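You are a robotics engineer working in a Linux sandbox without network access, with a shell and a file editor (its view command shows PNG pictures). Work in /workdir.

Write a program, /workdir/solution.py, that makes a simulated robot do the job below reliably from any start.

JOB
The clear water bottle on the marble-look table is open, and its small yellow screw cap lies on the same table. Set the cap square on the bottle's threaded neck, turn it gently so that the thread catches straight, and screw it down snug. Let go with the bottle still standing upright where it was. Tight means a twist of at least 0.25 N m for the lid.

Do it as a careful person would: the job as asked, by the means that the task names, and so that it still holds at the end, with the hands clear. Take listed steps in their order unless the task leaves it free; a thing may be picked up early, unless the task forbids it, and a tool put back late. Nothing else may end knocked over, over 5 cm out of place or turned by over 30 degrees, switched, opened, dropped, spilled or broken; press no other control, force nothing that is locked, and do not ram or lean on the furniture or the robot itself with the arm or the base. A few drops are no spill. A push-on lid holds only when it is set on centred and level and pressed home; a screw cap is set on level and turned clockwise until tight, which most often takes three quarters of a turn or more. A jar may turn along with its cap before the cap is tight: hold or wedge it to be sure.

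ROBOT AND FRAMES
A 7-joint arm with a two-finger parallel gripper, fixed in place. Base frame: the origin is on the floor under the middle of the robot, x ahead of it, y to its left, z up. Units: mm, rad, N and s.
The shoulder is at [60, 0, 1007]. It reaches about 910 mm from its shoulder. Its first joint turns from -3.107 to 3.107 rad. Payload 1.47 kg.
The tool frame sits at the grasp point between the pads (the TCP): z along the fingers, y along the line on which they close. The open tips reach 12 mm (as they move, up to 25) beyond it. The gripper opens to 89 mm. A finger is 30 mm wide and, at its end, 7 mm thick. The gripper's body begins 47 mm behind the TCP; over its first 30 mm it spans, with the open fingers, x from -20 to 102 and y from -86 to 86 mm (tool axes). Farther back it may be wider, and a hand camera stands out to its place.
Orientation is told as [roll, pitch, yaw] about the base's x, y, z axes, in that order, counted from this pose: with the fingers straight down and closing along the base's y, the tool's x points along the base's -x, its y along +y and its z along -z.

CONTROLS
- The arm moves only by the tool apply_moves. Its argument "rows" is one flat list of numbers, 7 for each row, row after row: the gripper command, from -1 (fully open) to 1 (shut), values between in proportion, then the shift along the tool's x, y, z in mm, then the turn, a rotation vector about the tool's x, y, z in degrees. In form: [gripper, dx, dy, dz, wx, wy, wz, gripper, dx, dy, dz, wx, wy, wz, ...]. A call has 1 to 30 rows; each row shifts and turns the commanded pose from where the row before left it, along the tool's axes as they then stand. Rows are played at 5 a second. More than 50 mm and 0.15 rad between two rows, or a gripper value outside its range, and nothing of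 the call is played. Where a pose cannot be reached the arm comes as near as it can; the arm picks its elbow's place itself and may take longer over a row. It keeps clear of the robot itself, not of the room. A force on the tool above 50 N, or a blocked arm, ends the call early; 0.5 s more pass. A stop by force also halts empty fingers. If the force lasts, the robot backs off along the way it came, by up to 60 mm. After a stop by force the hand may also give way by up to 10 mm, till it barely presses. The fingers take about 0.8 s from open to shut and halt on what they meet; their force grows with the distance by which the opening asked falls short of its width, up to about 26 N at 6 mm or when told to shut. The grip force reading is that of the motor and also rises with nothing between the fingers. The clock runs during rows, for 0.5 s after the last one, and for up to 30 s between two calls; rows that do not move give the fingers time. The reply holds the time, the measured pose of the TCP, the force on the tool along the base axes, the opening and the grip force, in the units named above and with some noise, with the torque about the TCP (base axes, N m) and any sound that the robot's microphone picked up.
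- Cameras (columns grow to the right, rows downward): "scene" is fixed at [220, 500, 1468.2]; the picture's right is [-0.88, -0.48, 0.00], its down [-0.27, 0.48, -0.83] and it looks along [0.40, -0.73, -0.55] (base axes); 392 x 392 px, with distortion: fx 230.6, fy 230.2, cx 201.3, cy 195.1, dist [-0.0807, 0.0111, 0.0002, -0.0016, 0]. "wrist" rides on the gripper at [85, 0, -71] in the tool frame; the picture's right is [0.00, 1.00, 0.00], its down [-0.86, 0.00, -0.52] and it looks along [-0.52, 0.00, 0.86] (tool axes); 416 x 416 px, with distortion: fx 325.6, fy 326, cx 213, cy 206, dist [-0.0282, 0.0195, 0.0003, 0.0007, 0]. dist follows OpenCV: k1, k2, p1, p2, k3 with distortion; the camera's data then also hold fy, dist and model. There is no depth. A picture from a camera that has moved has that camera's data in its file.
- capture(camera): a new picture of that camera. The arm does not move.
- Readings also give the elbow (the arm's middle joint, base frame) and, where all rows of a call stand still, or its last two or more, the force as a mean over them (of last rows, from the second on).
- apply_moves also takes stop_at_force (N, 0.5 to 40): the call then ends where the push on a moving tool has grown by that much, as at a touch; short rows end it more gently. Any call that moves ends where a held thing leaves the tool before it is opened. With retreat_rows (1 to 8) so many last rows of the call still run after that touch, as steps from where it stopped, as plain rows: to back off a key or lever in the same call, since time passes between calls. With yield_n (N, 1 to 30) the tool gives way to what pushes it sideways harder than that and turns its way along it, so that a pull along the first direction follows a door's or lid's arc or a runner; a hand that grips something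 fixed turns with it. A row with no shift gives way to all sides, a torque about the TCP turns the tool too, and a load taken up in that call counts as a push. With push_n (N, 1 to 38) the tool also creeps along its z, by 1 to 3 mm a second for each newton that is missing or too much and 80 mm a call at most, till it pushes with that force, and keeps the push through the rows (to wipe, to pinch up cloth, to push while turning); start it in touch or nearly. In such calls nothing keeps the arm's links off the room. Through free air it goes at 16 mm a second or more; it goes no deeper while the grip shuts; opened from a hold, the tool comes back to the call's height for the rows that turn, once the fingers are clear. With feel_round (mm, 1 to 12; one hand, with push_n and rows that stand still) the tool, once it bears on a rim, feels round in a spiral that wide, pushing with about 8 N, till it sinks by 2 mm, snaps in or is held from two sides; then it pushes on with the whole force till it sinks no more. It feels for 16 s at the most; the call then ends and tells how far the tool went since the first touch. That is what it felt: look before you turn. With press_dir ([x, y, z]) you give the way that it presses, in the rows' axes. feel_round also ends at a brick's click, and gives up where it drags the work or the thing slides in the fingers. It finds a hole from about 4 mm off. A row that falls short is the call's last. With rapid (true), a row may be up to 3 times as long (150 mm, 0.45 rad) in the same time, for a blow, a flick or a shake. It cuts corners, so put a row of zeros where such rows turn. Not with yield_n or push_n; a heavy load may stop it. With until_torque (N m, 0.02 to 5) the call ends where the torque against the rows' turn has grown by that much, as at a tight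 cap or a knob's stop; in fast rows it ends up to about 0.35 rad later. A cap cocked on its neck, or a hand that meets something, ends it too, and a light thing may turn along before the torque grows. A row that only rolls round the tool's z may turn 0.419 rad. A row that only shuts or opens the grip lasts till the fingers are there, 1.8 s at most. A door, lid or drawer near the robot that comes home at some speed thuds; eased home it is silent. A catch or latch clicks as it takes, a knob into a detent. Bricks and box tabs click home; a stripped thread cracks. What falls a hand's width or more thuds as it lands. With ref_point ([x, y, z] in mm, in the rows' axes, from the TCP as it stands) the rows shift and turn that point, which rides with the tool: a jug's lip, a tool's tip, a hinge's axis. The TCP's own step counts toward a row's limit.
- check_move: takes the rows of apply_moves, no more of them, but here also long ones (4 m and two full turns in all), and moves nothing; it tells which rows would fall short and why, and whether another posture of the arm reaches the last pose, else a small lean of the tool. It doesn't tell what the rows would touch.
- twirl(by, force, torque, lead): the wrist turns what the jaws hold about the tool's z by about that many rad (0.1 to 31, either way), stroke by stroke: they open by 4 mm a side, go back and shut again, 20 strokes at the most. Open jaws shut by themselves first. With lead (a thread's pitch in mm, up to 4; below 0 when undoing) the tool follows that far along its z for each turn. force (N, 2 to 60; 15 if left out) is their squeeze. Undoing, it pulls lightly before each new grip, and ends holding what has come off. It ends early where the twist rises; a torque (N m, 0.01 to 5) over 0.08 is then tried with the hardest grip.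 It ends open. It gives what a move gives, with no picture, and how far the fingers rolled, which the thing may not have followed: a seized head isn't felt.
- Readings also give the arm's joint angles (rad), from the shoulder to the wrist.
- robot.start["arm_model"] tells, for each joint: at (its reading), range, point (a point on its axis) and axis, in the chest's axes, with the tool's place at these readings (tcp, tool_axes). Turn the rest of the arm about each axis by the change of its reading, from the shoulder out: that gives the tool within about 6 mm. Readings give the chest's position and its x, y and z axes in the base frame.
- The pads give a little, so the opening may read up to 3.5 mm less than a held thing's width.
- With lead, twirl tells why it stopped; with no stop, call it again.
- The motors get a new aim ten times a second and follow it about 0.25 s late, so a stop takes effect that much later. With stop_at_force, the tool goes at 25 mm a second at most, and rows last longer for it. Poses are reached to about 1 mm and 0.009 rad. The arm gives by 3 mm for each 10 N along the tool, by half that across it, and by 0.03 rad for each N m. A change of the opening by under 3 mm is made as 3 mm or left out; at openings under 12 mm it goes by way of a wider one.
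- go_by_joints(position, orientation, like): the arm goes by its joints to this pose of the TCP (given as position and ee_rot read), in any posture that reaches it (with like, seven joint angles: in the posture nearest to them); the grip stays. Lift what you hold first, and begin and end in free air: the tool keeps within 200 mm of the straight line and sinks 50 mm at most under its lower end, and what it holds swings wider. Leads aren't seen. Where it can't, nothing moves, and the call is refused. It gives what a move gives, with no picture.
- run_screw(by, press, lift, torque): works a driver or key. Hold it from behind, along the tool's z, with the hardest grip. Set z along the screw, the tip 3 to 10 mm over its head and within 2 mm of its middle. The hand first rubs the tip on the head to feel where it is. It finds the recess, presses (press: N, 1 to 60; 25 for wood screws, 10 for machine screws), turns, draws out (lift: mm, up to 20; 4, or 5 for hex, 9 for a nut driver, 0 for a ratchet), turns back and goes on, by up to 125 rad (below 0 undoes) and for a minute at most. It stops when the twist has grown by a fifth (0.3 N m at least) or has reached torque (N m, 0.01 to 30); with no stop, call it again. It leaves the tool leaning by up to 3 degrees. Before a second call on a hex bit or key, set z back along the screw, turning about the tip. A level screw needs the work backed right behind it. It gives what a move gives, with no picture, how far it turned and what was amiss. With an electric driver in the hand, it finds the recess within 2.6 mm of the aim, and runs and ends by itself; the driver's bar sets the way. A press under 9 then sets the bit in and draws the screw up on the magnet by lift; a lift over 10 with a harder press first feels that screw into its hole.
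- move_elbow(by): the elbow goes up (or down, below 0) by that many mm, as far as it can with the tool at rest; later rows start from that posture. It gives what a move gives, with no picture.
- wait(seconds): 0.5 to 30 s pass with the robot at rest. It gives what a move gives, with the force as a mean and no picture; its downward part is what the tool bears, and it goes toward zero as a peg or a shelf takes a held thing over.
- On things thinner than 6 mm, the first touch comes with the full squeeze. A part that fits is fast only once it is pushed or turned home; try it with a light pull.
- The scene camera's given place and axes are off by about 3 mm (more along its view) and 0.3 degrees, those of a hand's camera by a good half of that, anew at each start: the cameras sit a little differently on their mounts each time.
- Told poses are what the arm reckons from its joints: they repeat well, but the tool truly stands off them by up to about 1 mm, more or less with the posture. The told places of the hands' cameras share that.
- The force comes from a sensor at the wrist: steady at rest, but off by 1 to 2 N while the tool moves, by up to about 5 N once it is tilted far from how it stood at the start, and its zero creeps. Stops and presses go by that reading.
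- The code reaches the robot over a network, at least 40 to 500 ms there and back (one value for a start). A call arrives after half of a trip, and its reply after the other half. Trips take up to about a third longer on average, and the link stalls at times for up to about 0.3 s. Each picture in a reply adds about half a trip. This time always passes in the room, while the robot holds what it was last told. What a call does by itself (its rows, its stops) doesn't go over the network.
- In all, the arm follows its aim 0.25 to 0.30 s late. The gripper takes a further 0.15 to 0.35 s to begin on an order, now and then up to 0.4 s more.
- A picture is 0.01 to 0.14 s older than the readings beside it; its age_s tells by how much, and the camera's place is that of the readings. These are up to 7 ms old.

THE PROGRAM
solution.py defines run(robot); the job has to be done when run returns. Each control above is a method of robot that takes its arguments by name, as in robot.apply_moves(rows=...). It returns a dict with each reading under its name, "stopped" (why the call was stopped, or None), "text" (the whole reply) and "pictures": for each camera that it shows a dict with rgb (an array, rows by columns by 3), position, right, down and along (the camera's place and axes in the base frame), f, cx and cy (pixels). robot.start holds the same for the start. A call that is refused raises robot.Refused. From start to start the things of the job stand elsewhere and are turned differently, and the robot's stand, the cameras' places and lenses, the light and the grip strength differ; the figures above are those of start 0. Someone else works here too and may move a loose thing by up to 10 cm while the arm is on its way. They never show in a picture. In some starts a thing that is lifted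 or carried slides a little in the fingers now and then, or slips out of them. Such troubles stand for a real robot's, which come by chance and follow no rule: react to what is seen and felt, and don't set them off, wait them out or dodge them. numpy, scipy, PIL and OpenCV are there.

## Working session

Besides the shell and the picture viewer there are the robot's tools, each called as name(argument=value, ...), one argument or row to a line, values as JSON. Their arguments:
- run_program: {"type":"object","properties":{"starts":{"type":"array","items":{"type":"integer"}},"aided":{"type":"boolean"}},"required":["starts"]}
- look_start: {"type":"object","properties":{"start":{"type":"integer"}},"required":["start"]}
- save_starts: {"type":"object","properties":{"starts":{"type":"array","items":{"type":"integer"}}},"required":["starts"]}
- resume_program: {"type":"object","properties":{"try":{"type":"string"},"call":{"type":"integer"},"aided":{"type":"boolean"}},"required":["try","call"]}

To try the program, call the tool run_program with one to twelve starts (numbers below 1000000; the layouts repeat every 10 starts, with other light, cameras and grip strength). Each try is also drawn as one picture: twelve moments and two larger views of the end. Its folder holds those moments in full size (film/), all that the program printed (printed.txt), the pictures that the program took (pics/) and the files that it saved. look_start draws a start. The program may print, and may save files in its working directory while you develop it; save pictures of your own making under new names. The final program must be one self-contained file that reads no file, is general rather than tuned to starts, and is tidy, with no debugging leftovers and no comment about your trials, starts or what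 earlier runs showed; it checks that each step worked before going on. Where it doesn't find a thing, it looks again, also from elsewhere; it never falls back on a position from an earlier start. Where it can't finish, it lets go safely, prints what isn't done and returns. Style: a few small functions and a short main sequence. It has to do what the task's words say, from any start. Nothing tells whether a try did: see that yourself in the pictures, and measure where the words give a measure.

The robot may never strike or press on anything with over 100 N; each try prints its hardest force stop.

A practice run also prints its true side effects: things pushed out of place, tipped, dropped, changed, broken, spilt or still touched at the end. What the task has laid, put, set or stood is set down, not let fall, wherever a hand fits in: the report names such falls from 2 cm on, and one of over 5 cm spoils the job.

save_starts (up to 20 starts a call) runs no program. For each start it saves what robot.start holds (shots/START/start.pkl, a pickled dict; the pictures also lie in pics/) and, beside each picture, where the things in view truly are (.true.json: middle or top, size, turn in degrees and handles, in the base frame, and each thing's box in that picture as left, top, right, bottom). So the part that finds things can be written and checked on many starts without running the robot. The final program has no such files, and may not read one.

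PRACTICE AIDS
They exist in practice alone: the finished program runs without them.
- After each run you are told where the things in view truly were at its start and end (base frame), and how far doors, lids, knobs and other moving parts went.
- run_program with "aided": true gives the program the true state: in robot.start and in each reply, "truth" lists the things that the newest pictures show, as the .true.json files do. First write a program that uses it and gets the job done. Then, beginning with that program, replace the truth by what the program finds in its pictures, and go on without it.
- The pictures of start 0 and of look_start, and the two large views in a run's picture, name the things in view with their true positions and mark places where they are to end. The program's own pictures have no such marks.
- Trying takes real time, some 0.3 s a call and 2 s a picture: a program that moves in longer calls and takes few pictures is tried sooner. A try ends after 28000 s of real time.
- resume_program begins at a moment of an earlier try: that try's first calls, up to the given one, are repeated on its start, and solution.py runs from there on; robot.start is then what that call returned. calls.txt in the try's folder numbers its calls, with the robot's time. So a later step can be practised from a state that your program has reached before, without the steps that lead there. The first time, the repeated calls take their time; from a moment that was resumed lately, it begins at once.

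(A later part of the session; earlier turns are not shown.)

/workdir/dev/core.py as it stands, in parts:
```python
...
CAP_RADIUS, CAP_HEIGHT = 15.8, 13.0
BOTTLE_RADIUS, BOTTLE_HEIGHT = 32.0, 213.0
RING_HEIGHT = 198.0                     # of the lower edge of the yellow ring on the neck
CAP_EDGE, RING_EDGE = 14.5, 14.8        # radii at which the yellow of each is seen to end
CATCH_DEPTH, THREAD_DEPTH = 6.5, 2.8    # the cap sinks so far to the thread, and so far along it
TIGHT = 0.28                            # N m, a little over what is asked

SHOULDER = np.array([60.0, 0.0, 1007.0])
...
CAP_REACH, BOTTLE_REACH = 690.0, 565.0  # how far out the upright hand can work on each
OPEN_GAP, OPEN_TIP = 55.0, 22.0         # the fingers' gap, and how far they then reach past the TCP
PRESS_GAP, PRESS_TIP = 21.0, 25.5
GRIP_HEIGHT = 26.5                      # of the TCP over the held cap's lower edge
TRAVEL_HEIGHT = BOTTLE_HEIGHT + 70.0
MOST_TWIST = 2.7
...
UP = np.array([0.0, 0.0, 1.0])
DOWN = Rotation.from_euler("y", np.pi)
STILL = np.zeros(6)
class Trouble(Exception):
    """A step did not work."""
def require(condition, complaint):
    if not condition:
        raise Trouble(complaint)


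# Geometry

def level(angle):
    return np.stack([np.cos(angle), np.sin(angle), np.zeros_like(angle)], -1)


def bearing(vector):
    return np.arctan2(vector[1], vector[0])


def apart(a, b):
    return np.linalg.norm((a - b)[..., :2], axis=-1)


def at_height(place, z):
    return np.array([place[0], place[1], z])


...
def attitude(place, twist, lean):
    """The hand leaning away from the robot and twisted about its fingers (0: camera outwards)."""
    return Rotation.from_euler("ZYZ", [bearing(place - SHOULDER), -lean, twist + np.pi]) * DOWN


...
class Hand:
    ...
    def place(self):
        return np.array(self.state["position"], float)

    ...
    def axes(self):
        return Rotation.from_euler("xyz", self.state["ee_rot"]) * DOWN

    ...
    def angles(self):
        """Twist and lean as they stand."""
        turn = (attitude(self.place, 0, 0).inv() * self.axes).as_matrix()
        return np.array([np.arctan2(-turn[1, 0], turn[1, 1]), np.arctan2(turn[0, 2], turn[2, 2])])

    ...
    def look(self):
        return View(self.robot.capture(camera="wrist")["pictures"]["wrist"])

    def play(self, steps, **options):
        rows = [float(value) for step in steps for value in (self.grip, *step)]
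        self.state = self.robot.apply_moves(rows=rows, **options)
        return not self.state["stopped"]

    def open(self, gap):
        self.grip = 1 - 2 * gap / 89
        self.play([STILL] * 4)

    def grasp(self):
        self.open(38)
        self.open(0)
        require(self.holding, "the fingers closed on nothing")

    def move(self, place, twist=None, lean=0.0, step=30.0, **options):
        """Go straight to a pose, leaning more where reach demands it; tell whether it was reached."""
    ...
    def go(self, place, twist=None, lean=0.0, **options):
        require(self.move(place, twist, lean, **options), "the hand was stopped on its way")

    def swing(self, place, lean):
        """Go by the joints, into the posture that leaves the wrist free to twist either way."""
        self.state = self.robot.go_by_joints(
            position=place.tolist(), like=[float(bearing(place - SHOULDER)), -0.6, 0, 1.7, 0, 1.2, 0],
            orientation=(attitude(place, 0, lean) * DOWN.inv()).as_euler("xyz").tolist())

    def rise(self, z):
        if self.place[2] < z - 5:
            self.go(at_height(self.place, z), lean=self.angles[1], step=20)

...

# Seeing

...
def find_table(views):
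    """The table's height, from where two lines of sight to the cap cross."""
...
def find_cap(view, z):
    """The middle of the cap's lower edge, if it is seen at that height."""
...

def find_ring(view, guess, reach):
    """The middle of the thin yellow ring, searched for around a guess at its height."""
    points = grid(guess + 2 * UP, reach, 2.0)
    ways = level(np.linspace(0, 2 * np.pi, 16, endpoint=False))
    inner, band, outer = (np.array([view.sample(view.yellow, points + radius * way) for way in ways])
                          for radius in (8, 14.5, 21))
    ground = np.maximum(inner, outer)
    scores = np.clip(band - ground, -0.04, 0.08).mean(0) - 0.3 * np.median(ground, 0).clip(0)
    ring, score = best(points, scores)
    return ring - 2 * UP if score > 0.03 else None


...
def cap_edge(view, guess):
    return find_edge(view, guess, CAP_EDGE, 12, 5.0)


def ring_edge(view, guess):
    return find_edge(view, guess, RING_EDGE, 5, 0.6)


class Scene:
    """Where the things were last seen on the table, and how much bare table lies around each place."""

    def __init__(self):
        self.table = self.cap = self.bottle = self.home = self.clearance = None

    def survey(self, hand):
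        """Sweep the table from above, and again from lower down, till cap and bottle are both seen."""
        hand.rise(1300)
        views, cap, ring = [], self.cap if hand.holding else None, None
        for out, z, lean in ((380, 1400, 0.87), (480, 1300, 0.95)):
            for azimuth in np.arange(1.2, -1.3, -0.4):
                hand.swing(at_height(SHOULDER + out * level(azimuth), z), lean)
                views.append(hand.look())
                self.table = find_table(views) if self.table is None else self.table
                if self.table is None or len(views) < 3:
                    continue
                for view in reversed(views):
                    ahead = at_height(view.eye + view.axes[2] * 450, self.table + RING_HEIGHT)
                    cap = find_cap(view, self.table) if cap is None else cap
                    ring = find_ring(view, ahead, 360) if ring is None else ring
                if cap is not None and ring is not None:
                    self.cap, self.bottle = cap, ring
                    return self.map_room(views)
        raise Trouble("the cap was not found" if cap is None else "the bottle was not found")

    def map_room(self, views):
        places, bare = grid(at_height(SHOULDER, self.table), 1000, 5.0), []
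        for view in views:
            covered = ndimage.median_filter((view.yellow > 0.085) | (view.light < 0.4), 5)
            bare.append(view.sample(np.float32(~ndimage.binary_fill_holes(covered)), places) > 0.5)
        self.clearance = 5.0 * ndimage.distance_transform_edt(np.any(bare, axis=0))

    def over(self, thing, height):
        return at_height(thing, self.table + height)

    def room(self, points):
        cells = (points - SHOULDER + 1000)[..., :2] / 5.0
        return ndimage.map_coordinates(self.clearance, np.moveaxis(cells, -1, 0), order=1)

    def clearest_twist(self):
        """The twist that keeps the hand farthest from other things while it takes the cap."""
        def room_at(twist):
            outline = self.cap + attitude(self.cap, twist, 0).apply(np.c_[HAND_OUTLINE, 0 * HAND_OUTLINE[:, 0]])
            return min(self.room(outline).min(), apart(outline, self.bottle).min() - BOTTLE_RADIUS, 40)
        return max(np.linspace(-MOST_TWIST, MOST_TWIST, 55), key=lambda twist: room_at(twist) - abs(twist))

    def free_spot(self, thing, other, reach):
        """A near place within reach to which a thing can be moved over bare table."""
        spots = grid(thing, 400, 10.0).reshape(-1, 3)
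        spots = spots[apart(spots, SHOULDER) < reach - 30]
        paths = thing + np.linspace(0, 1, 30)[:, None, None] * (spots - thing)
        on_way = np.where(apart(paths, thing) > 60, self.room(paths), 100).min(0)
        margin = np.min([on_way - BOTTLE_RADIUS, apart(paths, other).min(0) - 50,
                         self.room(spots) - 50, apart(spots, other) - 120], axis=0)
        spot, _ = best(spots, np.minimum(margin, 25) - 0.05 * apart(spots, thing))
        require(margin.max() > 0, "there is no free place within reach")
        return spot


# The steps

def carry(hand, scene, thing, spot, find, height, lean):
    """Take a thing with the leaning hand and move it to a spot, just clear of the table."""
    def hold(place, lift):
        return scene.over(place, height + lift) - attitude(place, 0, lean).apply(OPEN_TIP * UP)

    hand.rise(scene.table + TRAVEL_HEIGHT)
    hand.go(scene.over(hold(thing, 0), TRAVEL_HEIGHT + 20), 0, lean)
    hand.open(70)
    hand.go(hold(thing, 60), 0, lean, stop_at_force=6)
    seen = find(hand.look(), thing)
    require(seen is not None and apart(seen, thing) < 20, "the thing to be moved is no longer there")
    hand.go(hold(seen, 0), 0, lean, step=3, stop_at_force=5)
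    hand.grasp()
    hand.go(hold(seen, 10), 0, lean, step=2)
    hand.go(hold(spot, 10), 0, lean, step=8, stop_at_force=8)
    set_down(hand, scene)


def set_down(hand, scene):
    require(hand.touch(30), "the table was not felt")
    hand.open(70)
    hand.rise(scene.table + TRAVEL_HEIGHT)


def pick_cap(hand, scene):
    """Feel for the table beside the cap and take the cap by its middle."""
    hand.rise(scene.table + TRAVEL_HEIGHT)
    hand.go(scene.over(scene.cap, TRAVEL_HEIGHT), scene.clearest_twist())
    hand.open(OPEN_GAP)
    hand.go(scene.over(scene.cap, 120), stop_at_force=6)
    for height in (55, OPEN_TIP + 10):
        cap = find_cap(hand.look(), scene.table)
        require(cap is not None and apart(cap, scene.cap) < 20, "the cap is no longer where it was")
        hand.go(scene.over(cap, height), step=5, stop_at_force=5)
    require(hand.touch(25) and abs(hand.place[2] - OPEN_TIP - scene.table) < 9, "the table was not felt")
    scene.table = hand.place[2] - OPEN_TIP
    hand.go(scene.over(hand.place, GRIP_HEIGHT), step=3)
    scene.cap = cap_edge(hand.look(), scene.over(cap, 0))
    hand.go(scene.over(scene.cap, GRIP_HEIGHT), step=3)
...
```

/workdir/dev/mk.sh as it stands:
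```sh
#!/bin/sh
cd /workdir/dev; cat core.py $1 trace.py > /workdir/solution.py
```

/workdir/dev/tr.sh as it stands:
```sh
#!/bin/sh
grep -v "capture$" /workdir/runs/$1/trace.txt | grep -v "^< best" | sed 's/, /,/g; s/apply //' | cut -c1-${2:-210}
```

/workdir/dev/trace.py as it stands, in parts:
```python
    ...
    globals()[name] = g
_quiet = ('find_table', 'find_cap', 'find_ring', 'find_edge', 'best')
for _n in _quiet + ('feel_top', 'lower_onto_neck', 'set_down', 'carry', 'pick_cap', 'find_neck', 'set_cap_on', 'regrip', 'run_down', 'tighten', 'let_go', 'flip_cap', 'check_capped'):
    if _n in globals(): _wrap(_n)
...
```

```bash
cd /workdir; cp dev/core.py dev/core_v1.py; python - <<'E'
s=open('dev/core.py').read()

s=s.replace('''CATCH_DEPTH, THREAD_DEPTH = 6.5, 2.8    # the cap sinks so far to the thread, and so far along it
''','''CATCH_DEPTH, SEAT_DEPTH = 6.8, 9.7      # how far the cap sinks over the rim, to the thread and to its seat
''')

s=s.replace('''        self.state = self.robot.go_by_joints(
            position=place.tolist(), like=[float(bearing(place - SHOULDER)), -0.6, 0, 1.7, 0, 1.2, 0],
            orientation=(attitude(place, 0, lean) * DOWN.inv()).as_euler("xyz").tolist())
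''','''        try:
            self.state = self.robot.go_by_joints(
                position=place.tolist(), like=[float(bearing(place - SHOULDER)), -0.6, 0, 1.7, 0, 1.2, 0],
                orientation=(attitude(place, 0, lean) * DOWN.inv()).as_euler("xyz").tolist())
        except self.robot.Refused:
            self.go(place, 0, lean)
''')

a=s.index('    def rise(self, z):'); b=s.index('# Seeing')
s=s[:a]+'''    def rise(self, z, step=20.0):
        """Go straight up; after a push the first pass falls short by what the arm had given."""
        for check in (self.move, self.go):
            if self.place[2] < z - 2:
                check(at_height(self.place, z), lean=self.angles[1], step=step)

    def touch(self, depth):
        """Sink slowly, by that much at most; tell whether something bears the hand."""
        return not self.move(self.place - depth * UP, lean=self.angles[1], step=1.2, stop_at_force=3)

    def bear(self, force):
        """Creep down till the hand rests on something with that force."""
        for _ in range(4):
            z = self.place[2]
            self.play([STILL] * 6, push_n=force)
            if z - self.place[2] < 0.7:
                return
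            require(self.place[2] > z - 30, "there is nothing under the hand")

    def press(self, force):
        """Push straight down, setting the hand upright and giving way to any sideways force."""
        shift = 0.35 * at_height(self.state["wrist_force"], 0)
        tilt = np.degrees(np.cross(self.axes.apply(UP), -UP))
        self.play([self.axes.inv().apply([shift, tilt]).ravel()] + [STILL] * 3, push_n=force)

    def turn(self, angle, rows, **options):
        """Turn clockwise about the fingers; tell whether the turn ran to its end."""
        return self.play([[0, 0, 0, 0, 0, np.degrees(angle) / rows]] * rows, **options)


'''+s[b:]

a=s.index('class Scene:'); b=s.index('    def map_room')
s=s[:a]+'''class Scene:
    """Where the things were last seen, and how much bare table lies around each place."""

    def __init__(self):
        self.table = self.cap = self.bottle = self.home = self.clearance = None
        self.table_felt = self.capped = False

    def survey(self, hand):
        """Sweep the table from above, and again from lower down, till cap and bottle are both seen."""
        hand.rise(1300)
        views = []
        for out, z, lean in ((380, 1400, 0.87), (480, 1300, 0.95)):
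            for azimuth in np.arange(1.2, -1.3, -0.4):
                hand.swing(at_height(SHOULDER + out * level(azimuth), z), lean)
                views.insert(0, hand.look())
                self.table = self.table if self.table_felt else find_table(views)
                if self.table is not None and len(views) > 2 and self.locate(views, hand.holding):
                    return self.map_room(views)
        raise Trouble("the cap or the bottle was not found")

    def locate(self, views, cap_held):
        top = first(find_top(view, self.table) for view in views)
        self.capped = top is not None
        if self.capped:
            self.cap = self.bottle = top
            return True
        cap = self.cap if cap_held else first(find_cap(view, self.table) for view in views)
        ring = first(find_ring(view, self.over(view.eye + 450 * view.axes[2], RING_HEIGHT), 360) for view in views)
        if cap is None or ring is None:
            return False
        self.cap, self.bottle = cap, ring
        return True

'''+s[b:]

s=s.replace('''# Geometry
''','''def first(findings):
    return next((finding for finding in findings if finding is not None), None)


# Geometry
''')

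s=s.replace('''def find_ring(view, guess, reach):''','''def find_top(view, table):
    """The cap where it sits on the bottle."""
    return find_cap(view, table + BOTTLE_HEIGHT - SEAT_DEPTH)


def find_ring(view, guess, reach):''')

s=s.replace('''        on_way = np.where(apart(paths, thing) > 60, self.room(paths), 100).min(0)
        margin = np.min([on_way - BOTTLE_RADIUS, apart(paths, other).min(0) - 50,
                         self.room(spots) - 50, apart(spots, other) - 120], axis=0)
''','''        beside = np.minimum(self.room(paths), apart(paths, other) - CAP_RADIUS) - BOTTLE_RADIUS
        margin = np.min([np.where(apart(paths, thing) > 60, beside, 100).min(0),
                         self.room(spots) - 50, apart(spots, other) - ELBOW_ROOM - 10], axis=0)
''')
s=s.replace('''OPEN_GAP, OPEN_TIP =''','''ELBOW_ROOM = 110.0                      # that the hand needs between cap and bottle
OPEN_GAP, OPEN_TIP =''')

a=s.index('# The steps')
s=s[:a]+'''# The steps

def carry(hand, scene, thing, spot, find, height, lean):
    """Move a thing to a spot with the leaning hand, just clear of the table; tell where it stood."""
    def hold(place, lift):
        return scene.over(place, height + lift) - attitude(place, 0, lean).apply(OPEN_TIP * UP)

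    hand.go(scene.over(hold(thing, 0), TRAVEL_HEIGHT + 20), 0, lean)
    hand.open(70)
    hand.go(hold(thing, 60), 0, lean, stop_at_force=6)
    seen = find(hand.look())
    require(seen is not None and apart(seen, thing) < 20, "the thing to be moved is no longer there")
    hand.go(hold(seen, 0), 0, lean, step=3, stop_at_force=5)
    hand.grasp()
    try:
        hand.go(hold(seen, 12), 0, lean, step=2)
        hand.go(hold(spot, 12), 0, lean, step=8, stop_at_force=8)
    finally:
        set_down(hand, scene)


def carry_bottle(hand, scene, spot):
    def find(view):
        return find_top(view, scene.table) if scene.capped else find_ring(view, scene.bottle, 40)

    carry(hand, scene, scene.bottle, spot, find, RING_HEIGHT, 0.75)
    scene.bottle = scene.over(spot, RING_HEIGHT)


def set_down(hand, scene):
    if hand.holding:
        hand.touch(30)
    hand.open(70)
    hand.rise(scene.table + TRAVEL_HEIGHT)


def put_cap_down(hand, scene):
    scene.cap = scene.free_spot(scene.cap, scene.bottle, CAP_REACH)
    hand.rise(scene.table + TRAVEL_HEIGHT)
    hand.go(scene.over(scene.cap, TRAVEL_HEIGHT), scene.clearest_twist())
    hand.go(scene.over(scene.cap, GRIP_HEIGHT + 12), stop_at_force=5)
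    set_down(hand, scene)


def bring_within_reach(hand, scene):
    """Move the bottle or the cap if the upright hand cannot work on it where it is."""
    crowded = not scene.capped and not hand.holding and apart(scene.cap, scene.bottle) < ELBOW_ROOM
    if crowded or apart(scene.bottle, SHOULDER) > BOTTLE_REACH:
        if hand.holding:
            put_cap_down(hand, scene)
        scene.home = scene.bottle if scene.home is None else scene.home
        carry_bottle(hand, scene, scene.free_spot(scene.bottle, scene.cap, BOTTLE_REACH))
    if not scene.capped and not hand.holding and apart(scene.cap, SHOULDER) > CAP_REACH:
        spot = scene.free_spot(scene.cap, scene.bottle, CAP_REACH)
        carry(hand, scene, scene.cap, spot, lambda view: find_cap(view, scene.table), 9.0, 0.35)
        scene.cap = spot


def pick_cap(hand, scene):
    """Feel for the table beside the cap and take the cap by its middle."""
    hand.go(scene.over(scene.cap, TRAVEL_HEIGHT), scene.clearest_twist())
    hand.open(OPEN_GAP)
    hand.go(scene.over(scene.cap, 120), stop_at_force=6)
    for height in (55, OPEN_TIP + 10):
        cap = find_cap(hand.look(), scene.table)
        require(cap is not None and apart(cap, scene.cap) < 20, "the cap is no longer where it was")
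        hand.go(scene.over(cap, height), step=5, stop_at_force=5)
    require(hand.touch(25) and abs(hand.place[2] - OPEN_TIP - scene.table) < 9, "the table was not felt")
    scene.table, scene.table_felt = hand.place[2] - OPEN_TIP, True
    hand.go(scene.over(hand.place, GRIP_HEIGHT), step=3)
    scene.cap = cap_edge(hand.look(), scene.over(cap, 0))
    hand.go(scene.over(scene.cap, GRIP_HEIGHT), step=3)
    hand.grasp()
    hand.rise(scene.table + TRAVEL_HEIGHT)


def find_neck(hand, scene):
    """See the neck from opposite sides; tell how far off the camera shows it from the second."""
    sights = []
    for twist in (MOST_TWIST - np.pi, MOST_TWIST):
        require(hand.holding, "the cap slipped out")
        hand.go(scene.over(scene.bottle, TRAVEL_HEIGHT), twist)
        view = hand.look()
        ring = find_ring(view, scene.over(scene.bottle, RING_HEIGHT), 40)
        require(ring is not None and apart(ring, scene.bottle) < 12, "the bottle is no longer where it was")
        sights.append(ring_edge(view, ring))
        scene.bottle = np.mean(sights, axis=0)
    return sights[1] - scene.bottle


def set_cap_on(hand, scene):
    """Line the cap up with the ring by sight and lower it, again and again till it sinks past the rim."""
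    camera_error = find_neck(hand, scene)
    rim = scene.table + BOTTLE_HEIGHT + GRIP_HEIGHT
    hand.go(at_height(scene.bottle, rim + 12), step=5, stop_at_force=5)
    for attempt in range(6):
        hand.rise(rim + 7, step=3)
        require(hand.holding, "the cap slipped out")
        view = hand.look()
        cap = cap_edge(view, scene.over(hand.place, BOTTLE_HEIGHT + hand.place[2] - rim))
        ring = ring_edge(view, scene.over(scene.bottle + camera_error, RING_HEIGHT))
        scene.bottle = ring - camera_error
        search = 0.8 * (attempt > 1) * level(2.4 * attempt)
        hand.go(at_height(hand.place + ring - cap + search, hand.place[2]))
        hand.bear(4)
        if abs(rim - hand.place[2] - CATCH_DEPTH) < 2:
            return
        rim = hand.place[2]


def feel_top(hand, scene, twist):
    """Rest the fingertips on the cap; tell how far it has sunk over the rim."""
    on_rim = BOTTLE_HEIGHT + CAP_HEIGHT + PRESS_TIP
    hand.open(44)
    hand.rise(scene.table + on_rim + 5, step=5)
    hand.go(scene.over(scene.bottle, on_rim + 5), twist)
    hand.open(PRESS_GAP)
    hand.bear(5)
    sunk = scene.table + on_rim - hand.place[2]
    require(sunk < SEAT_DEPTH + 2, "the cap is not on the neck")
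    return sunk


def regrip(hand, scene, sunk):
    hand.rise(hand.place[2] + 6, step=3)
    hand.open(44)
    hand.go(at_height(scene.bottle, hand.place[2]), MOST_TWIST)
    hand.go(scene.over(scene.bottle, BOTTLE_HEIGHT - sunk + GRIP_HEIGHT), step=3, stop_at_force=5)
    hand.grasp()


def run_down(hand, scene):
    """Start the thread under a light push and turn the cap to its seat; back off where it binds early."""
    sunk = feel_top(hand, scene, MOST_TWIST)
    for _ in range(4):
        if sunk > SEAT_DEPTH - 1.2:
            return
        regrip(hand, scene, sunk)
        require(sunk > CATCH_DEPTH - 2.5, "the cap is not down on the thread")
        for angle, force in ((1.0, 5), (2 * MOST_TWIST - 1.0, 14)):
            hand.press(force)
            free = hand.turn(angle, int(6 * angle), push_n=force, until_torque=0.07)
        hand.press(1)
        scene.bottle = hand.place
        sunk = feel_top(hand, scene, 0.3)
    raise Trouble("the cap does not run down to its seat")


def tighten(hand):
    """Bear on the cap with the fingertips, so that the table holds the bottle, and twist."""
    idle = hand.torque
    for _ in range(5):
        for force in (38, 38, 38):
            hand.press(force)
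        hand.turn(0.3, 9, push_n=38)
        twist = hand.torque - idle
        if twist >= TIGHT:
            break
    for force in (15, 5, 1):
        hand.press(force)
    require(twist >= TIGHT, "the cap is not tight")


def cap_bottle(hand, scene):
    scene.survey(hand)
    bring_within_reach(hand, scene)
    if not scene.capped:
        if not hand.holding:
            pick_cap(hand, scene)
        set_cap_on(hand, scene)
    run_down(hand, scene)
    tighten(hand)


def put_bottle_back(hand, scene):
    scene.survey(hand)
    if scene.home is not None and apart(scene.bottle, scene.home) > 10:
        carry_bottle(hand, scene, scene.home)
        scene.survey(hand)
        require(apart(scene.bottle, scene.home) < 15, "the bottle is not back in its place")


def persist(job, hand, scene, tries):
    for _ in range(tries):
        try:
            job(hand, scene)
            return True
        except (Trouble, hand.robot.Refused) as trouble:
            print("Looking again:", trouble)
    return False


def run(robot):
    hand, scene = Hand(robot), Scene()
    tight = persist(cap_bottle, hand, scene, 6)
    in_place = persist(put_bottle_back, hand, scene, 3)
    print(tight, in_place, scene.capped)
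'''
open('dev/core.py','w').write(s)
t=open('dev/trace.py').read()
t=t.replace("'find_cap', 'find_ring'","'find_cap', 'find_ring'").replace("'let_go',","'let_go', 'put_cap_down', 'cap_bottle', 'put_bottle_back',")
open('dev/trace.py','w').write(t)
E
dev/mk.sh; python -c "import ast;ast.parse(open('solution.py').read())"
cat > dev/stat.py <<'E'
import sys,re,pickle,numpy as np,glob
for d in sys.argv[1:]:
    t=open(d+'/trace.txt').read()
    l=pickle.load(open(d+'/log.pkl','rb'))
    felt=re.findall(r'< feel_top\s+= ([-\d.]+)',t)
    tq=re.findall(r"9 \{'push_n': 38\}.*? T \[.*?, .*?, (.*?)\]",t)
    att=[len(re.findall(r'14\.5, 12',x)) for x in re.findall(r'> set_cap_on(.*?)[<!] set_cap_on',t,re.S)]
    tr=[r.get('truth') for _,r,_ in l if r.get('truth')]
    b=[x for T in tr for x in T if x['name']=='water bottle']; c=[x for T in tr for x in T if x['name']=='lid']
    extra=''
    if b and c: extra='bottle moved %.0f spin %.0f maxtilt %d lid %s'%(np.linalg.norm(np.subtract(b[0]['centre'],b[-1]['centre'])),(b[-1]['yaw']-b[0]['yaw']+180)%360-180,max(x['tilt'] for x in b),c[-1]['centre'])
    print(d.split('/')[-1],'t',l[-1][2]['time'],'att',att,'felt',felt,'T',tq,extra,'|',open(d+'/printed.txt').read().strip().replace('\n',' / '))
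E
```

```text
(no output)
```

run_program(
  starts=[0,1,2,3,4,5,6,7,8,9],
  aided=true,
)

```text
start 0: the program ran to its end; ended at 131 s after 70 calls; force stops 0; side effects: none; picture: runs/028_start0/film.png
truly, at the start (base frame, mm): water bottle middle [469.0, 229.0, 986.0], turned -107.0 degrees
truly, at the end (base frame, mm): water bottle middle [471.0, 225.0, 986.0], turned -134.0 degrees; lid middle [471.0, 225.0, 1090.0], turned -127.0 degrees
True True True

start 1: the program ran to its end; ended at 235 s after 109 calls; force stops 0; side effects: none; picture: runs/028_start1/film.png
truly, at the start (base frame, mm): water bottle middle [662.0, 392.0, 986.0], turned -17.0 degrees
truly, at the end (base frame, mm): water bottle middle [662.0, 391.0, 986.0], turned -48.0 degrees
True True True

start 2: the program ran to its end; ended at 162 s after 72 calls; force stops 0; side effects: none; picture: runs/028_start2/film.png
truly, at the start (base frame, mm): water bottle middle [401.0, 223.0, 986.0], turned -176.0 degrees
truly, at the end (base frame, mm): water bottle middle [403.0, 222.0, 986.0], turned 164.0 degrees; lid middle [403.0, 222.0, 1090.0], turned -118.0 degrees
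True True True

start 3: the program ran to its end; ended at 141 s after 77 calls; force stops 0; side effects: none; picture: runs/028_start3/film.png
truly, at the start (base frame, mm): water bottle middle [542.0, 268.0, 986.0], turned 168.0 degrees
truly, at the end (base frame, mm): water bottle middle [541.0, 266.0, 986.0], turned 146.0 degrees; lid middle [541.0, 266.0, 1090.0], turned -131.0 degrees
True True True

start 4: the program ran to its end; ended at 198 s after 98 calls; force stops 0; side effects: none; picture: runs/028_start4/film.png
truly, at the start (base frame, mm): water bottle middle [481.0, 366.0, 986.0], turned -135.0 degrees
truly, at the end (base frame, mm): water bottle middle [484.0, 366.0, 986.0], turned -160.0 degrees; lid middle [484.0, 366.0, 1090.0], turned -122.0 degrees
Looking again: the cap slipped out
True True True

start 5: the program ran to its end; ended at 216 s after 102 calls; force stops 0; side effects: none; picture: runs/028_start5/film.png
truly, at the start (base frame, mm): water bottle middle [575.0, 494.0, 986.0], turned -155.0 degrees
truly, at the end (base frame, mm): water bottle middle [581.0, 495.0, 986.0], turned -165.0 degrees
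True True True

start 6: the program ran to its end; ended at 156 s after 72 calls; force stops 0; side effects: none; picture: runs/028_start6/film.png
truly, at the start (base frame, mm): water bottle middle [339.0, 410.0, 986.0], turned 165.0 degrees
truly, at the end (base frame, mm): water bottle middle [342.0, 411.0, 986.0], turned 143.0 degrees; lid middle [342.0, 411.0, 1090.0], turned -99.0 degrees
True True True

start 7: the program ran to its end; ended at 259 s after 114 calls; force stops 0; side effects: none; picture: runs/028_start7/film.png
truly, at the start (base frame, mm): water bottle middle [559.0, 482.0, 986.0], turned -80.0 degrees
truly, at the end (base frame, mm): water bottle middle [556.0, 479.0, 986.0], turned -98.0 degrees
True True True

start 8: the program ran to its end; ended at 240 s after 108 calls; force stops 0; side effects: none; picture: runs/028_start8/film.png
truly, at the start (base frame, mm): water bottle middle [515.0, 374.0, 986.0], turned 60.0 degrees
truly, at the end (base frame, mm): water bottle middle [514.0, 374.0, 986.0], turned -7.0 degrees; lid middle [514.0, 374.0, 1090.0], turned -157.0 degrees
True True True

start 9: the program ran to its end; ended at 132 s after 70 calls; force stops 0; side effects: none; picture: runs/028_start9/film.png
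truly, at the start (base frame, mm): water bottle middle [337.0, 221.0, 986.0], turned 118.0 degrees
truly, at the end (base frame, mm): water bottle middle [337.0, 221.0, 986.0], turned 106.0 degrees; lid middle [337.0, 221.0, 1090.0], turned -105.0 degrees
True True True
```

```bash
cd /workdir; python dev/stat.py runs/028_start*; dev/tr.sh 028_start4 230 | head -90
```

```text
028_start0 t 130.7 att [1] felt ['7.1', '9.8'] T ['0.32'] bottle moved 4 spin -27 maxtilt 0 lid [471.0, 225.0, 1090.0] | True True True
028_start1 t 234.9 att [2] felt ['6.8', '9.6'] T ['0.32'] bottle moved 1 spin -31 maxtilt 0 lid [662.0, 391.0, 1090.0] | True True True
028_start2 t 161.6 att [1] felt ['7.4', '10.1'] T ['0.31'] bottle moved 2 spin -20 maxtilt 0 lid [403.0, 222.0, 1090.0] | True True True
028_start3 t 141.2 att [1] felt ['7.3', '10.0'] T ['0.29', '0.32'] bottle moved 2 spin -22 maxtilt 0 lid [541.0, 266.0, 1090.0] | True True True
028_start4 t 197.2 att [0, 1] felt ['7.1', '10.0'] T ['0.28', '0.34'] bottle moved 3 spin -25 maxtilt 1 lid [484.0, 366.0, 1090.0] | Looking again: the cap slipped out / True True True
028_start5 t 215.3 att [1] felt ['6.6', '9.5'] T ['0.3'] bottle moved 6 spin -10 maxtilt 1 lid [581.0, 495.0, 1090.0] | True True True
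028_start6 t 155.1 att [1] felt ['7.2', '9.9'] T ['0.31'] bottle moved 3 spin -22 maxtilt 1 lid [342.0, 411.0, 1090.0] | True True True
028_start7 t 258.7 att [3] felt ['6.9', '9.9'] T ['0.31'] bottle moved 4 spin -18 maxtilt 1 lid [556.0, 479.0, 1090.0] | True True True
028_start8 t 239.1 att [2] felt ['7.1', '9.7'] T ['0.33'] bottle moved 1 spin -67 maxtilt 1 lid [514.0, 374.0, 1090.0] | True True True
028_start9 t 131.9 att [1] felt ['7.3', '10.0'] T ['0.28'] bottle moved 0 spin -12 maxtilt 0 lid [337.0, 221.0, 1090.0] | True True True
> cap_bottle (.,.)
  1 3  t 1.2 [318.2,-32.0,1300.0] [-0.002,0.0,0.002] j7 -2.442 F [-0.1,-0.1,0.0] T [0.02,-0.02,0.01] w 88.9 0.1 
        truth [('water',[481.0,366.0,986.0],-135.0,0)]
  2 go_by 0  t 5.0 [197.7,354.5,1399.4] [-0.002,0.871,-1.944] j7 -0.026 F [0.2,-0.1,-0.1] T [0.02,0.01,0.04] w 88.9 0.1 
< find_table ((.)) = None
  4 go_by 0  t 7.5 [324.4,273.6,1399.6] [-0.003,0.869,-2.341] j7 -0.012 F [-0.3,0.2,-0.1] T [-0.01,-0.03,-0.03] w 88.9 0.1 
< find_table ((.,.)) = None
  6 go_by 0  t 9.4 [409.5,147.9,1399.9] [0.003,0.873,-2.738] j7 -0.007 F [0.0,-0.1,0.1] T [0.01,0.01,0.0] w 88.9 0.0 
< find_table ((.,.,.)) = 882.847
< find_cap (.,1086.147) = None
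< find_cap (.,1086.147) = None
< find_cap (.,1086.147) = None
< find_cap (.,882.847) = [638.11,284.11,882.85]
< find_ring (.,[544.74,204.6,1080.85],360) = [482.74,366.6,1080.85]
> pick_cap (.,.)
  8 18  t 15.8 [638.0,283.5,1164.7] [-0.166,0.188,2.881] j7 0.724 F [0.2,0.0,-0.3] T [-0.02,0.02,0.0] w 88.9 0.1 
        truth [('water',[481.0,366.0,986.0],-135.0,0),('lid',[636.0,283.0,886.0],-45.0,0)]
  9 4  t 18.0 [638.1,283.4,1164.8] [-0.166,0.188,2.881] j7 0.724 F [-0.1,0.0,0.0] T [-0.01,-0.01,0.0] w 55.0 0.0 
  10 7 {'stop_at_force': 6} t 25.4 [638.2,284.6,1003.4] [-0.004,0.003,2.899] j7 0.73 F [0.2,0.1,-0.2] T [-0.03,0.03,0.01] w 55.0 0.0 
< find_cap (.,882.847) = [640.09,282.75,882.85]
  12 15 {'stop_at_force': 5} t 29.4 [640.0,281.8,937.3] [0.004,-0.002,2.894] j7 0.735 F [-0.1,0.1,-0.2] T [-0.01,-0.02,0.01] w 55.0 0.0 
< find_cap (.,882.847) = [641.14,282.1,882.85]
  14 6 {'stop_at_force': 5} t 31.7 [641.1,282.2,914.6] [0.004,-0.002,2.894] j7 0.737 F [-0.2,-0.1,0.1] T [0.02,-0.04,0.0] w 55.0 0.0 
  15 22 {'stop_at_force': 3} t 35.4 [641.1,282.8,901.0] [-0.005,-0.003,2.894] j7 0.735 F [-0.6,0.1,0.6] T [-0.07,-0.03,-0.01] w 55.0 0.2 stopped in row 15: the force on the tool changed by as much as was asked; the commanded pose 
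  16 3  t 36.8 [641.4,282.3,905.5] [0.002,0.007,2.894] j7 0.74 F [0.1,0.3,0.0] T [-0.04,0.0,0.0] w 55.0 0.1 
< find_edge (.,[641.14,282.1,879.0],14.5,12,5.0) = [639.24,282.8,879.0]
  18 2  t 38.3 [638.9,283.2,905.2] [-0.005,-0.002,2.894] j7 0.735 F [0.0,0.2,-0.4] T [-0.03,0.0,0.0] w 55.0 0.1 
  19 4  t 40.3 [638.9,283.2,905.3] [-0.005,-0.002,2.894] j7 0.735 F [0.0,0.1,-0.5] T [-0.01,-0.01,0.0] w 37.8 0.0 
  20 4  t 42.4 [638.9,283.2,905.3] [-0.005,-0.002,2.894] j7 0.735 F [0.0,0.3,-0.3] T [-0.03,0.0,0.0] w 31.2 26.4 
        truth [('water',[481.0,366.0,986.0],-135.0,0),('lid',[636.0,284.0,887.0],-45.0,0)]
  21 14  t 43.8 [639.1,283.0,982.6] [-0.044,0.056,2.892] j7 0.737 F [-0.3,-0.2,-0.3] T [0.03,-0.05,0.01] w 0.0 21.6 stopped in row 4: the held thing left the tool; the commanded pose is now the measured one
        truth [('water',[481.0,366.0,986.0],-135.0,0),('lid',[645.0,273.0,886.0],-43.0,0)]
  22 10  t 46.6 [638.7,283.7,1161.7] [-0.159,0.188,2.876] j7 0.731 F [-0.1,0.1,-0.3] T [-0.01,-0.02,0.01] w 0.0 22.1 
< pick_cap  = None
> set_cap_on (.,.)
> find_neck (.,.)
! find_neck Trouble('the cap slipped out')
! set_cap_on Trouble('the cap slipped out')
! cap_bottle Trouble('the cap slipped out')
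> cap_bottle (.,.)
  23 8  t 48.9 [639.4,283.5,1300.7] [-0.414,0.444,2.801] j7 0.721 F [-0.4,-0.3,-0.1] T [0.03,-0.08,0.02] w 0.0 21.6 
  24 go_by 0  t 51.0 [197.0,353.9,1400.3] [0.002,0.873,-1.939] j7 -0.019 F [-0.4,0.2,-0.1] T [-0.01,-0.05,-0.04] w 0.0 21.3 
        truth [('water',[481.0,366.0,986.0],-135.0,0)]
  26 go_by 0  t 53.4 [323.7,273.3,1400.4] [-0.007,0.869,-2.344] j7 -0.01 F [-0.1,-0.4,-0.1] T [0.04,-0.03,0.01] w 0.0 21.9 
  28 go_by 0  t 55.2 [409.8,147.7,1400.2] [0.005,0.871,-2.735] j7 -0.01 F [-0.1,-0.2,-0.2] T [0.02,-0.03,0.01] w 0.0 22.0 
< find_cap (.,1082.3) = None
< find_cap (.,1082.3) = None
< find_cap (.,1082.3) = None
< find_cap (.,879.0) = [648.35,274.91,879.0]
< find_ring (.,[544.51,203.28,1077.0],360) = [482.51,367.28,1077.0]
> pick_cap (.,.)
  30 17  t 60.5 [647.9,276.2,1161.8] [-0.149,0.215,2.958] j7 0.627 F [-0.2,0.0,0.0] T [0.0,-0.03,0.0] w 0.0 22.0 
        truth [('water',[481.0,366.0,986.0],-135.0,0),('lid',[645.0,273.0,886.0],-43.0,0)]
  31 4  t 63.6 [648.8,275.0,1161.4] [-0.149,0.215,2.958] j7 0.625 F [-0.1,0.3,-0.1] T [-0.04,-0.02,0.0] w 55.4 0.0 
  32 7 {'stop_at_force': 6} t 71.0 [647.8,275.3,999.1] [-0.004,-0.007,2.976] j7 0.627 F [-0.4,0.2,-0.4] T [-0.04,-0.06,0.01] w 55.4 0.0 
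< find_cap (.,879.0) = [647.78,273.54,879.0]
  34 15 {'stop_at_force': 5} t 75.1 [647.9,273.9,933.6] [0.003,0.004,2.976] j7 0.634 F [-0.1,-0.1,-0.1] T [0.01,-0.01,0.01] w 55.4 0.1 
< find_cap (.,879.0) = [647.68,273.5,879.0]
  36 6 {'stop_at_force': 5} t 77.4 [647.2,273.4,910.9] [-0.005,0.004,2.976] j7 0.63 F [-0.1,-0.1,-0.2] T [0.01,-0.02,0.01] w 55.4 0.1 
  37 22 {'stop_at_force': 3} t 80.1 [647.3,273.7,901.3] [-0.005,0.004,2.976] j7 0.632 F [0.1,0.1,0.1] T [-0.03,0.01,0.01] w 55.4 0.1 stopped in row 10: the force on the tool changed by as much as was asked; the commanded pose now 
  38 3  t 81.5 [647.0,274.1,905.6] [0.004,-0.005,2.976] j7 0.634 F [0.2,0.2,-0.3] T [-0.03,0.02,0.01] w 55.4 0.0 
< find_edge (.,[647.68,273.5,879.3],14.5,12,5.0) = [648.38,273.0,879.3]
  40 2  t 83.0 [648.5,272.5,905.4] [0.005,-0.005,2.976] j7 0.63 F [-0.1,0.0,-0.3] T [0.0,-0.02,0.0] w 55.4 0.0 
  41 4  t 85.1 [648.3,272.6,905.4] [0.003,0.003,2.976] j7 0.634 F [-0.3,-0.2,-0.5] T [0.04,-0.05,0.01] w 37.8 0.1 
  42 4  t 87.0 [648.3,272.6,905.5] [0.003,0.003,2.976] j7 0.634 F [-0.1,-0.2,-0.4] T [0.03,-0.02,0.01] w 31.6 27.2 
        truth [('water',[481.0,366.0,986.0],-135.0,0),('lid',[645.0,273.0,887.0],-43.0,0)]
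  43 14  t 90.5 [649.1,271.9,1162.6] [-0.15,0.211,2.957] j7 0.621 F [-0.5,-0.2,-0.1] T [0.02,-0.09,0.0] w 31.6 27.2 
        truth [('water',[481.0,366.0,986.0],-135.0,0),('lid',[650.0,274.0,1143.0],-44.0,15)]
< pick_cap  = None
> set_cap_on (.,.)
> find_neck (.,.)
  44 8  t 92.9 [482.6,367.3,1162.3] [-0.002,0.0,-2.869] j7 0.487 F [-0.5,0.2,-0.4] T [-0.04,-0.07,-0.01] w 31.6 27.0 
        truth [('water',[481.0,366.0,986.0],-135.0,0),('lid',[479.0,366.0,1143.0],-18.0,0)]
< find_ring (.,[482.51,367.28,1077.3],40) = [484.51,367.28,1077.3]
< find_edge (.,[484.51,367.28,1077.3],14.8,5,0.6) = [483.61,367.78,1077.3]
  46 30  t 100.0 [482.7,367.5,1162.1] [0.002,-0.004,0.274] j7 -2.557 F [-0.1,-0.1,-0.6] T [0.01,-0.03,0.0] w 31.6 26.5 
        truth [('water',[481.0,366.0,986.0],-135.0,0),('lid',[486.0,368.0,1143.0],162.0,1)]
< find_ring (.,[483.61,367.78,1077.3],40) = [477.61,363.78,1077.3]
< find_edge (.,[477.61,363.78,1077.3],14.8,5,0.6) = [477.11,364.08,1077.3]
< find_neck  = [-3.25,-1.85,0.0]
  48 8 {'stop_at_force': 5} t 102.7 [480.2,365.9,1130.4] [-0.009,0.002,0.272] j7 -2.555 F [-0.3,0.2,-0.3] T [-0.04,-0.05,0.01] w 31.6 26.9 
        truth [('water',[481.0,366.0,986.0],-135.0,0),('lid',[484.0,366.0,1111.0],162.0,1)]
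        truth [('water',[481.0,366.0,986.0],-135.0,0),('lid',[484.0,367.0,1111.0],162.0,1)]
< find_edge (.,[480.2,365.9,1103.9],14.5,12,5.0) = [480.9,364.7,1103.9]
< find_edge (.,[477.11,364.08,1077.3],14.8,5,0.6) = [477.41,364.18,1077.3]
  50 2  t 104.2 [477.0,365.2,1130.7] [0.005,-0.002,0.278] j7 -2.566 F [0.2,-0.1,-0.1] T [0.01,0.02,0.0] w 31.6 27.0 
        truth [('water',[481.0,366.0,986.0],-135.0,0),('lid',[481.0,366.0,1111.0],162.0,1)]
  51 6 {'push_n': 4} t 106.2 [477.4,365.0,1120.0] [0.005,-0.002,0.278] j7 -2.567 F [-0.3,0.2,-0.2] T [-0.04,-0.03,0.01] w 31.6 27.1 
        truth [('water',[481.0,366.0,986.0],-135.0,0),('lid',[481.0,366.0,1101.0],162.0,1)]
  52 6 {'push_n': 4} t 108.1 [476.8,365.0,1112.2] [0.004,-0.002,0.276] j7 -2.567 F [-0.1,0.0,4.6] T [-0.11,0.01,-0.01] w 31.6 26.7 
```

View /workdir/runs/028_start1/film.png

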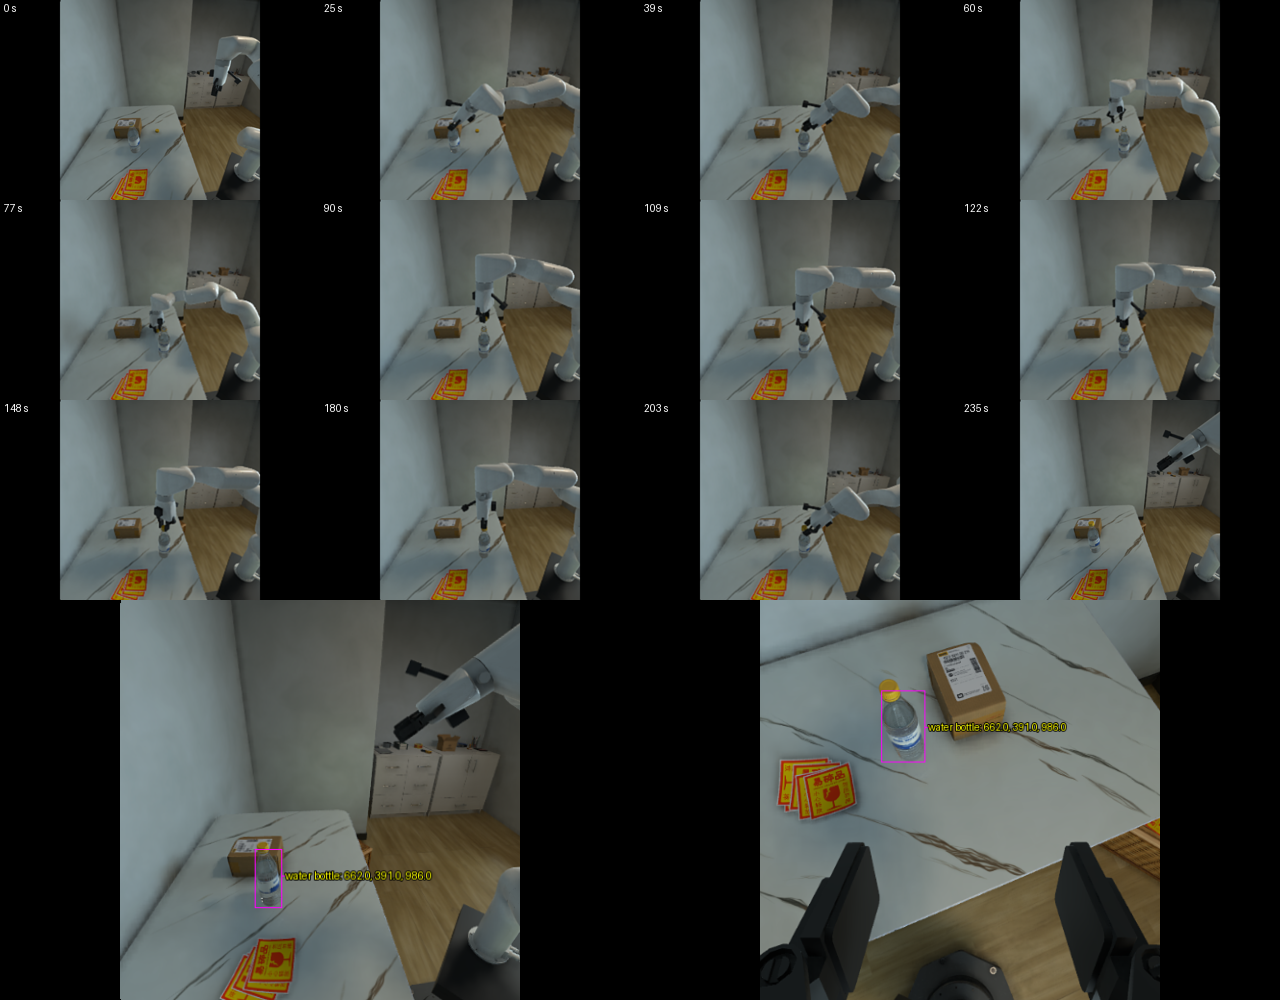

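run_program(
  starts=[20,21,22,23,24,25,26,27,28,29,30,31],
  aided=true,
)

```text
start 20: the program ran to its end; ended at 129 s after 70 calls; force stops 0; side effects: none; picture: runs/029_start20/film.png
truly, at the start (base frame, mm): water bottle middle [469.0, 229.0, 986.0], turned -107.0 degrees; lid middle [601.0, 177.0, 886.0], turned -45.0 degrees; white backing paper middle [435.0, 504.0, 884.0], its own corners [[362.0, 509.0, 885.0], [430.0, 433.0, 897.0], [508.0, 499.0, 890.0], [440.0, 577.0, 884.0]], 100% lying open; fragile sticker middle [435.0, 504.0, 884.0], its own corners [[365.0, 509.0, 885.0], [430.0, 436.0, 897.0], [505.0, 500.0, 889.0], [440.0, 575.0, 883.0]], 100% lying open; white backing paper middle [425.0, 521.0, 883.0], its own corners [[353.0, 531.0, 886.0], [415.0, 449.0, 889.0], [498.0, 512.0, 886.0], [435.0, 594.0, 885.0]], 100% lying open; fragile sticker middle [425.0, 521.0, 883.0], its own corners [[355.0, 531.0, 886.0], [416.0, 452.0, 888.0], [495.0, 512.0, 886.0], [434.0, 591.0, 885.0]], 100% lying open
truly, at the end (base frame, mm): water bottle middle [471.0, 230.0, 986.0], turned -127.0 degrees; lid middle [471.0, 230.0, 1090.0], turned -121.0 degrees
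True True True

start 21: the program ran to its end; ended at 276 s after 121 calls; force stops 0; side effects: none; picture: runs/029_start21/film.png
truly, at the start (base frame, mm): water bottle middle [662.0, 392.0, 986.0], turned -17.0 degrees; white backing paper middle [506.0, 504.0, 884.0], its own corners [[433.0, 509.0, 885.0], [501.0, 432.0, 897.0], [579.0, 499.0, 890.0], [511.0, 577.0, 884.0]], 100% lying open; fragile sticker middle [506.0, 504.0, 884.0], its own corners [[436.0, 509.0, 885.0], [501.0, 436.0, 897.0], [576.0, 499.0, 889.0], [511.0, 574.0, 883.0]], 100% lying open; white backing paper middle [496.0, 521.0, 883.0], its own corners [[423.0, 531.0, 886.0], [486.0, 449.0, 889.0], [569.0, 511.0, 886.0], [506.0, 594.0, 885.0]], 100% lying open; fragile sticker middle [496.0, 521.0, 883.0], its own corners [[426.0, 531.0, 886.0], [486.0, 452.0, 888.0], [566.0, 512.0, 886.0], [505.0, 591.0, 885.0]], 100% lying open; white backing paper middle [504.0, 540.0, 883.0], its own corners [[434.0, 563.0, 885.0], [481.0, 470.0, 884.0], [573.0, 518.0, 886.0], [526.0, 610.0, 888.0]], 100% lying open; fragile sticker middle [504.0, 540.0, 883.0], its own corners [[436.0, 562.0, 885.0], [482.0, 473.0, 884.0], [571.0, 519.0, 886.0], [525.0, 607.0, 888.0]], 100% lying open; white backing paper middle [498.0, 554.0, 883.0], its own corners [[426.0, 568.0, 886.0], [483.0, 482.0, 883.0], [570.0, 539.0, 886.0], [513.0, 625.0, 891.0]], 100% lying open; fragile sticker middle [498.0, 554.0, 883.0], its own corners [[429.0, 568.0, 886.0], [483.0, 485.0, 882.0], [567.0, 539.0, 885.0], [512.0, 622.0, 890.0]], 100% lying open; white backing paper middle [502.0, 569.0, 884.0], its own corners [[523.0, 638.0, 896.0], [432.0, 589.0, 891.0], [481.0, 499.0, 881.0], [572.0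, 548.0, 887.0]], 100% lying open; fragile sticker middle [502.0, 569.0, 884.0], its own corners [[522.0, 635.0, 895.0], [435.0, 588.0, 890.0], [482.0, 501.0, 881.0], [570.0, 548.0, 887.0]], 100% lying open
truly, at the end (base frame, mm): water bottle middle [655.0, 385.0, 986.0], turned -83.0 degrees
Looking again: the table was not felt
True True True

start 22: the program ran to its end; ended at 131 s after 72 calls; force stops 0; side effects: none; picture: runs/029_start22/film.png
truly, at the start (base frame, mm): water bottle middle [401.0, 223.0, 986.0], turned -176.0 degrees
truly, at the end (base frame, mm): water bottle middle [401.0, 223.0, 986.0], turned 154.0 degrees; lid middle [401.0, 223.0, 1090.0], turned -126.0 degrees
True True True

start 23: the program ran to its end; ended at 157 s after 71 calls; force stops 0; side effects: none; picture: runs/029_start23/film.png
truly, at the start (base frame, mm): water bottle middle [542.0, 268.0, 986.0], turned 168.0 degrees
truly, at the end (base frame, mm): water bottle middle [541.0, 266.0, 986.0], turned 162.0 degrees; lid middle [541.0, 266.0, 1090.0], turned -107.0 degrees
True True True

start 24: the program ran to its end; ended at 160 s after 83 calls; force stops 0; side effects: none; picture: runs/029_start24/film.png
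truly, at the start (base frame, mm): water bottle middle [481.0, 366.0, 986.0], turned -135.0 degrees; lid middle [636.0, 283.0, 886.0], turned -45.0 degrees
truly, at the end (base frame, mm): water bottle middle [481.0, 368.0, 986.0], turned -175.0 degrees; lid middle [481.0, 368.0, 1090.0], turned -130.0 degrees
True True True

start 25: the program ran to its end; ended at 256 s after 126 calls; force stops 0; side effects: none; picture: runs/029_start25/film.png
truly, at the start (base frame, mm): water bottle middle [575.0, 494.0, 986.0], turned -155.0 degrees
truly, at the end (base frame, mm): water bottle middle [574.0, 495.0, 986.0], turned 140.0 degrees
Looking again: the hand was stopped on its way
True True True

start 26: the program ran to its end; ended at 141 s after 78 calls; force stops 0; side effects: none; picture: runs/029_start26/film.png
truly, at the start (base frame, mm): water bottle middle [339.0, 410.0, 986.0], turned 165.0 degrees
truly, at the end (base frame, mm): water bottle middle [339.0, 409.0, 986.0], turned 159.0 degrees; lid middle [339.0, 409.0, 1090.0], turned -79.0 degrees
True True True

start 27: the program ran to its end; ended at 212 s after 103 calls; force stops 0; side effects: none; picture: runs/029_start27/film.png
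truly, at the start (base frame, mm): water bottle middle [559.0, 482.0, 986.0], turned -80.0 degrees
truly, at the end (base frame, mm): water bottle middle [564.0, 480.0, 986.0], turned -99.0 degrees
True True True

start 28: the program ran to its end; ended at 209 s after 105 calls; force stops 0; side effects: none; picture: runs/029_start28/film.png
truly, at the start (base frame, mm): water bottle middle [515.0, 374.0, 986.0], turned 60.0 degrees
truly, at the end (base frame, mm): water bottle middle [516.0, 373.0, 986.0], turned 25.0 degrees; lid middle [516.0, 373.0, 1090.0], turned -124.0 degrees
True True True

start 29: the program did not end by itself; ended at 423 s after 154 calls; force stops 0; side effects: none; picture: runs/029_start29/film.png
truly, at the start (base frame, mm): water bottle middle [336.0, 221.0, 986.0], turned 118.0 degrees
truly, at the end (base frame, mm): water bottle middle [336.0, 220.0, 986.0], turned 110.0 degrees
Looking again: the cap or the bottle was not found
Looking again: the cap or the bottle was not found
Looking again: the cap or the bottle was not found
True False False

start 30: the program ran to its end; ended at 153 s after 78 calls; force stops 0; side effects: none; picture: runs/029_start30/film.png
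truly, at the start (base frame, mm): water bottle middle [469.0, 229.0, 986.0], turned -107.0 degrees
truly, at the end (base frame, mm): water bottle middle [469.0, 227.0, 986.0], turned -135.0 degrees; lid middle [469.0, 227.0, 1090.0], turned -132.0 degrees
True True True

start 31: the program ran to its end; ended at 254 s after 128 calls; force stops 0; side effects: none; picture: runs/029_start31/film.png
truly, at the start (base frame, mm): water bottle middle [662.0, 392.0, 986.0], turned -17.0 degrees
truly, at the end (base frame, mm): water bottle middle [664.0, 393.0, 986.0], turned -47.0 degrees
Looking again: the hand was stopped on its way
True True True
```

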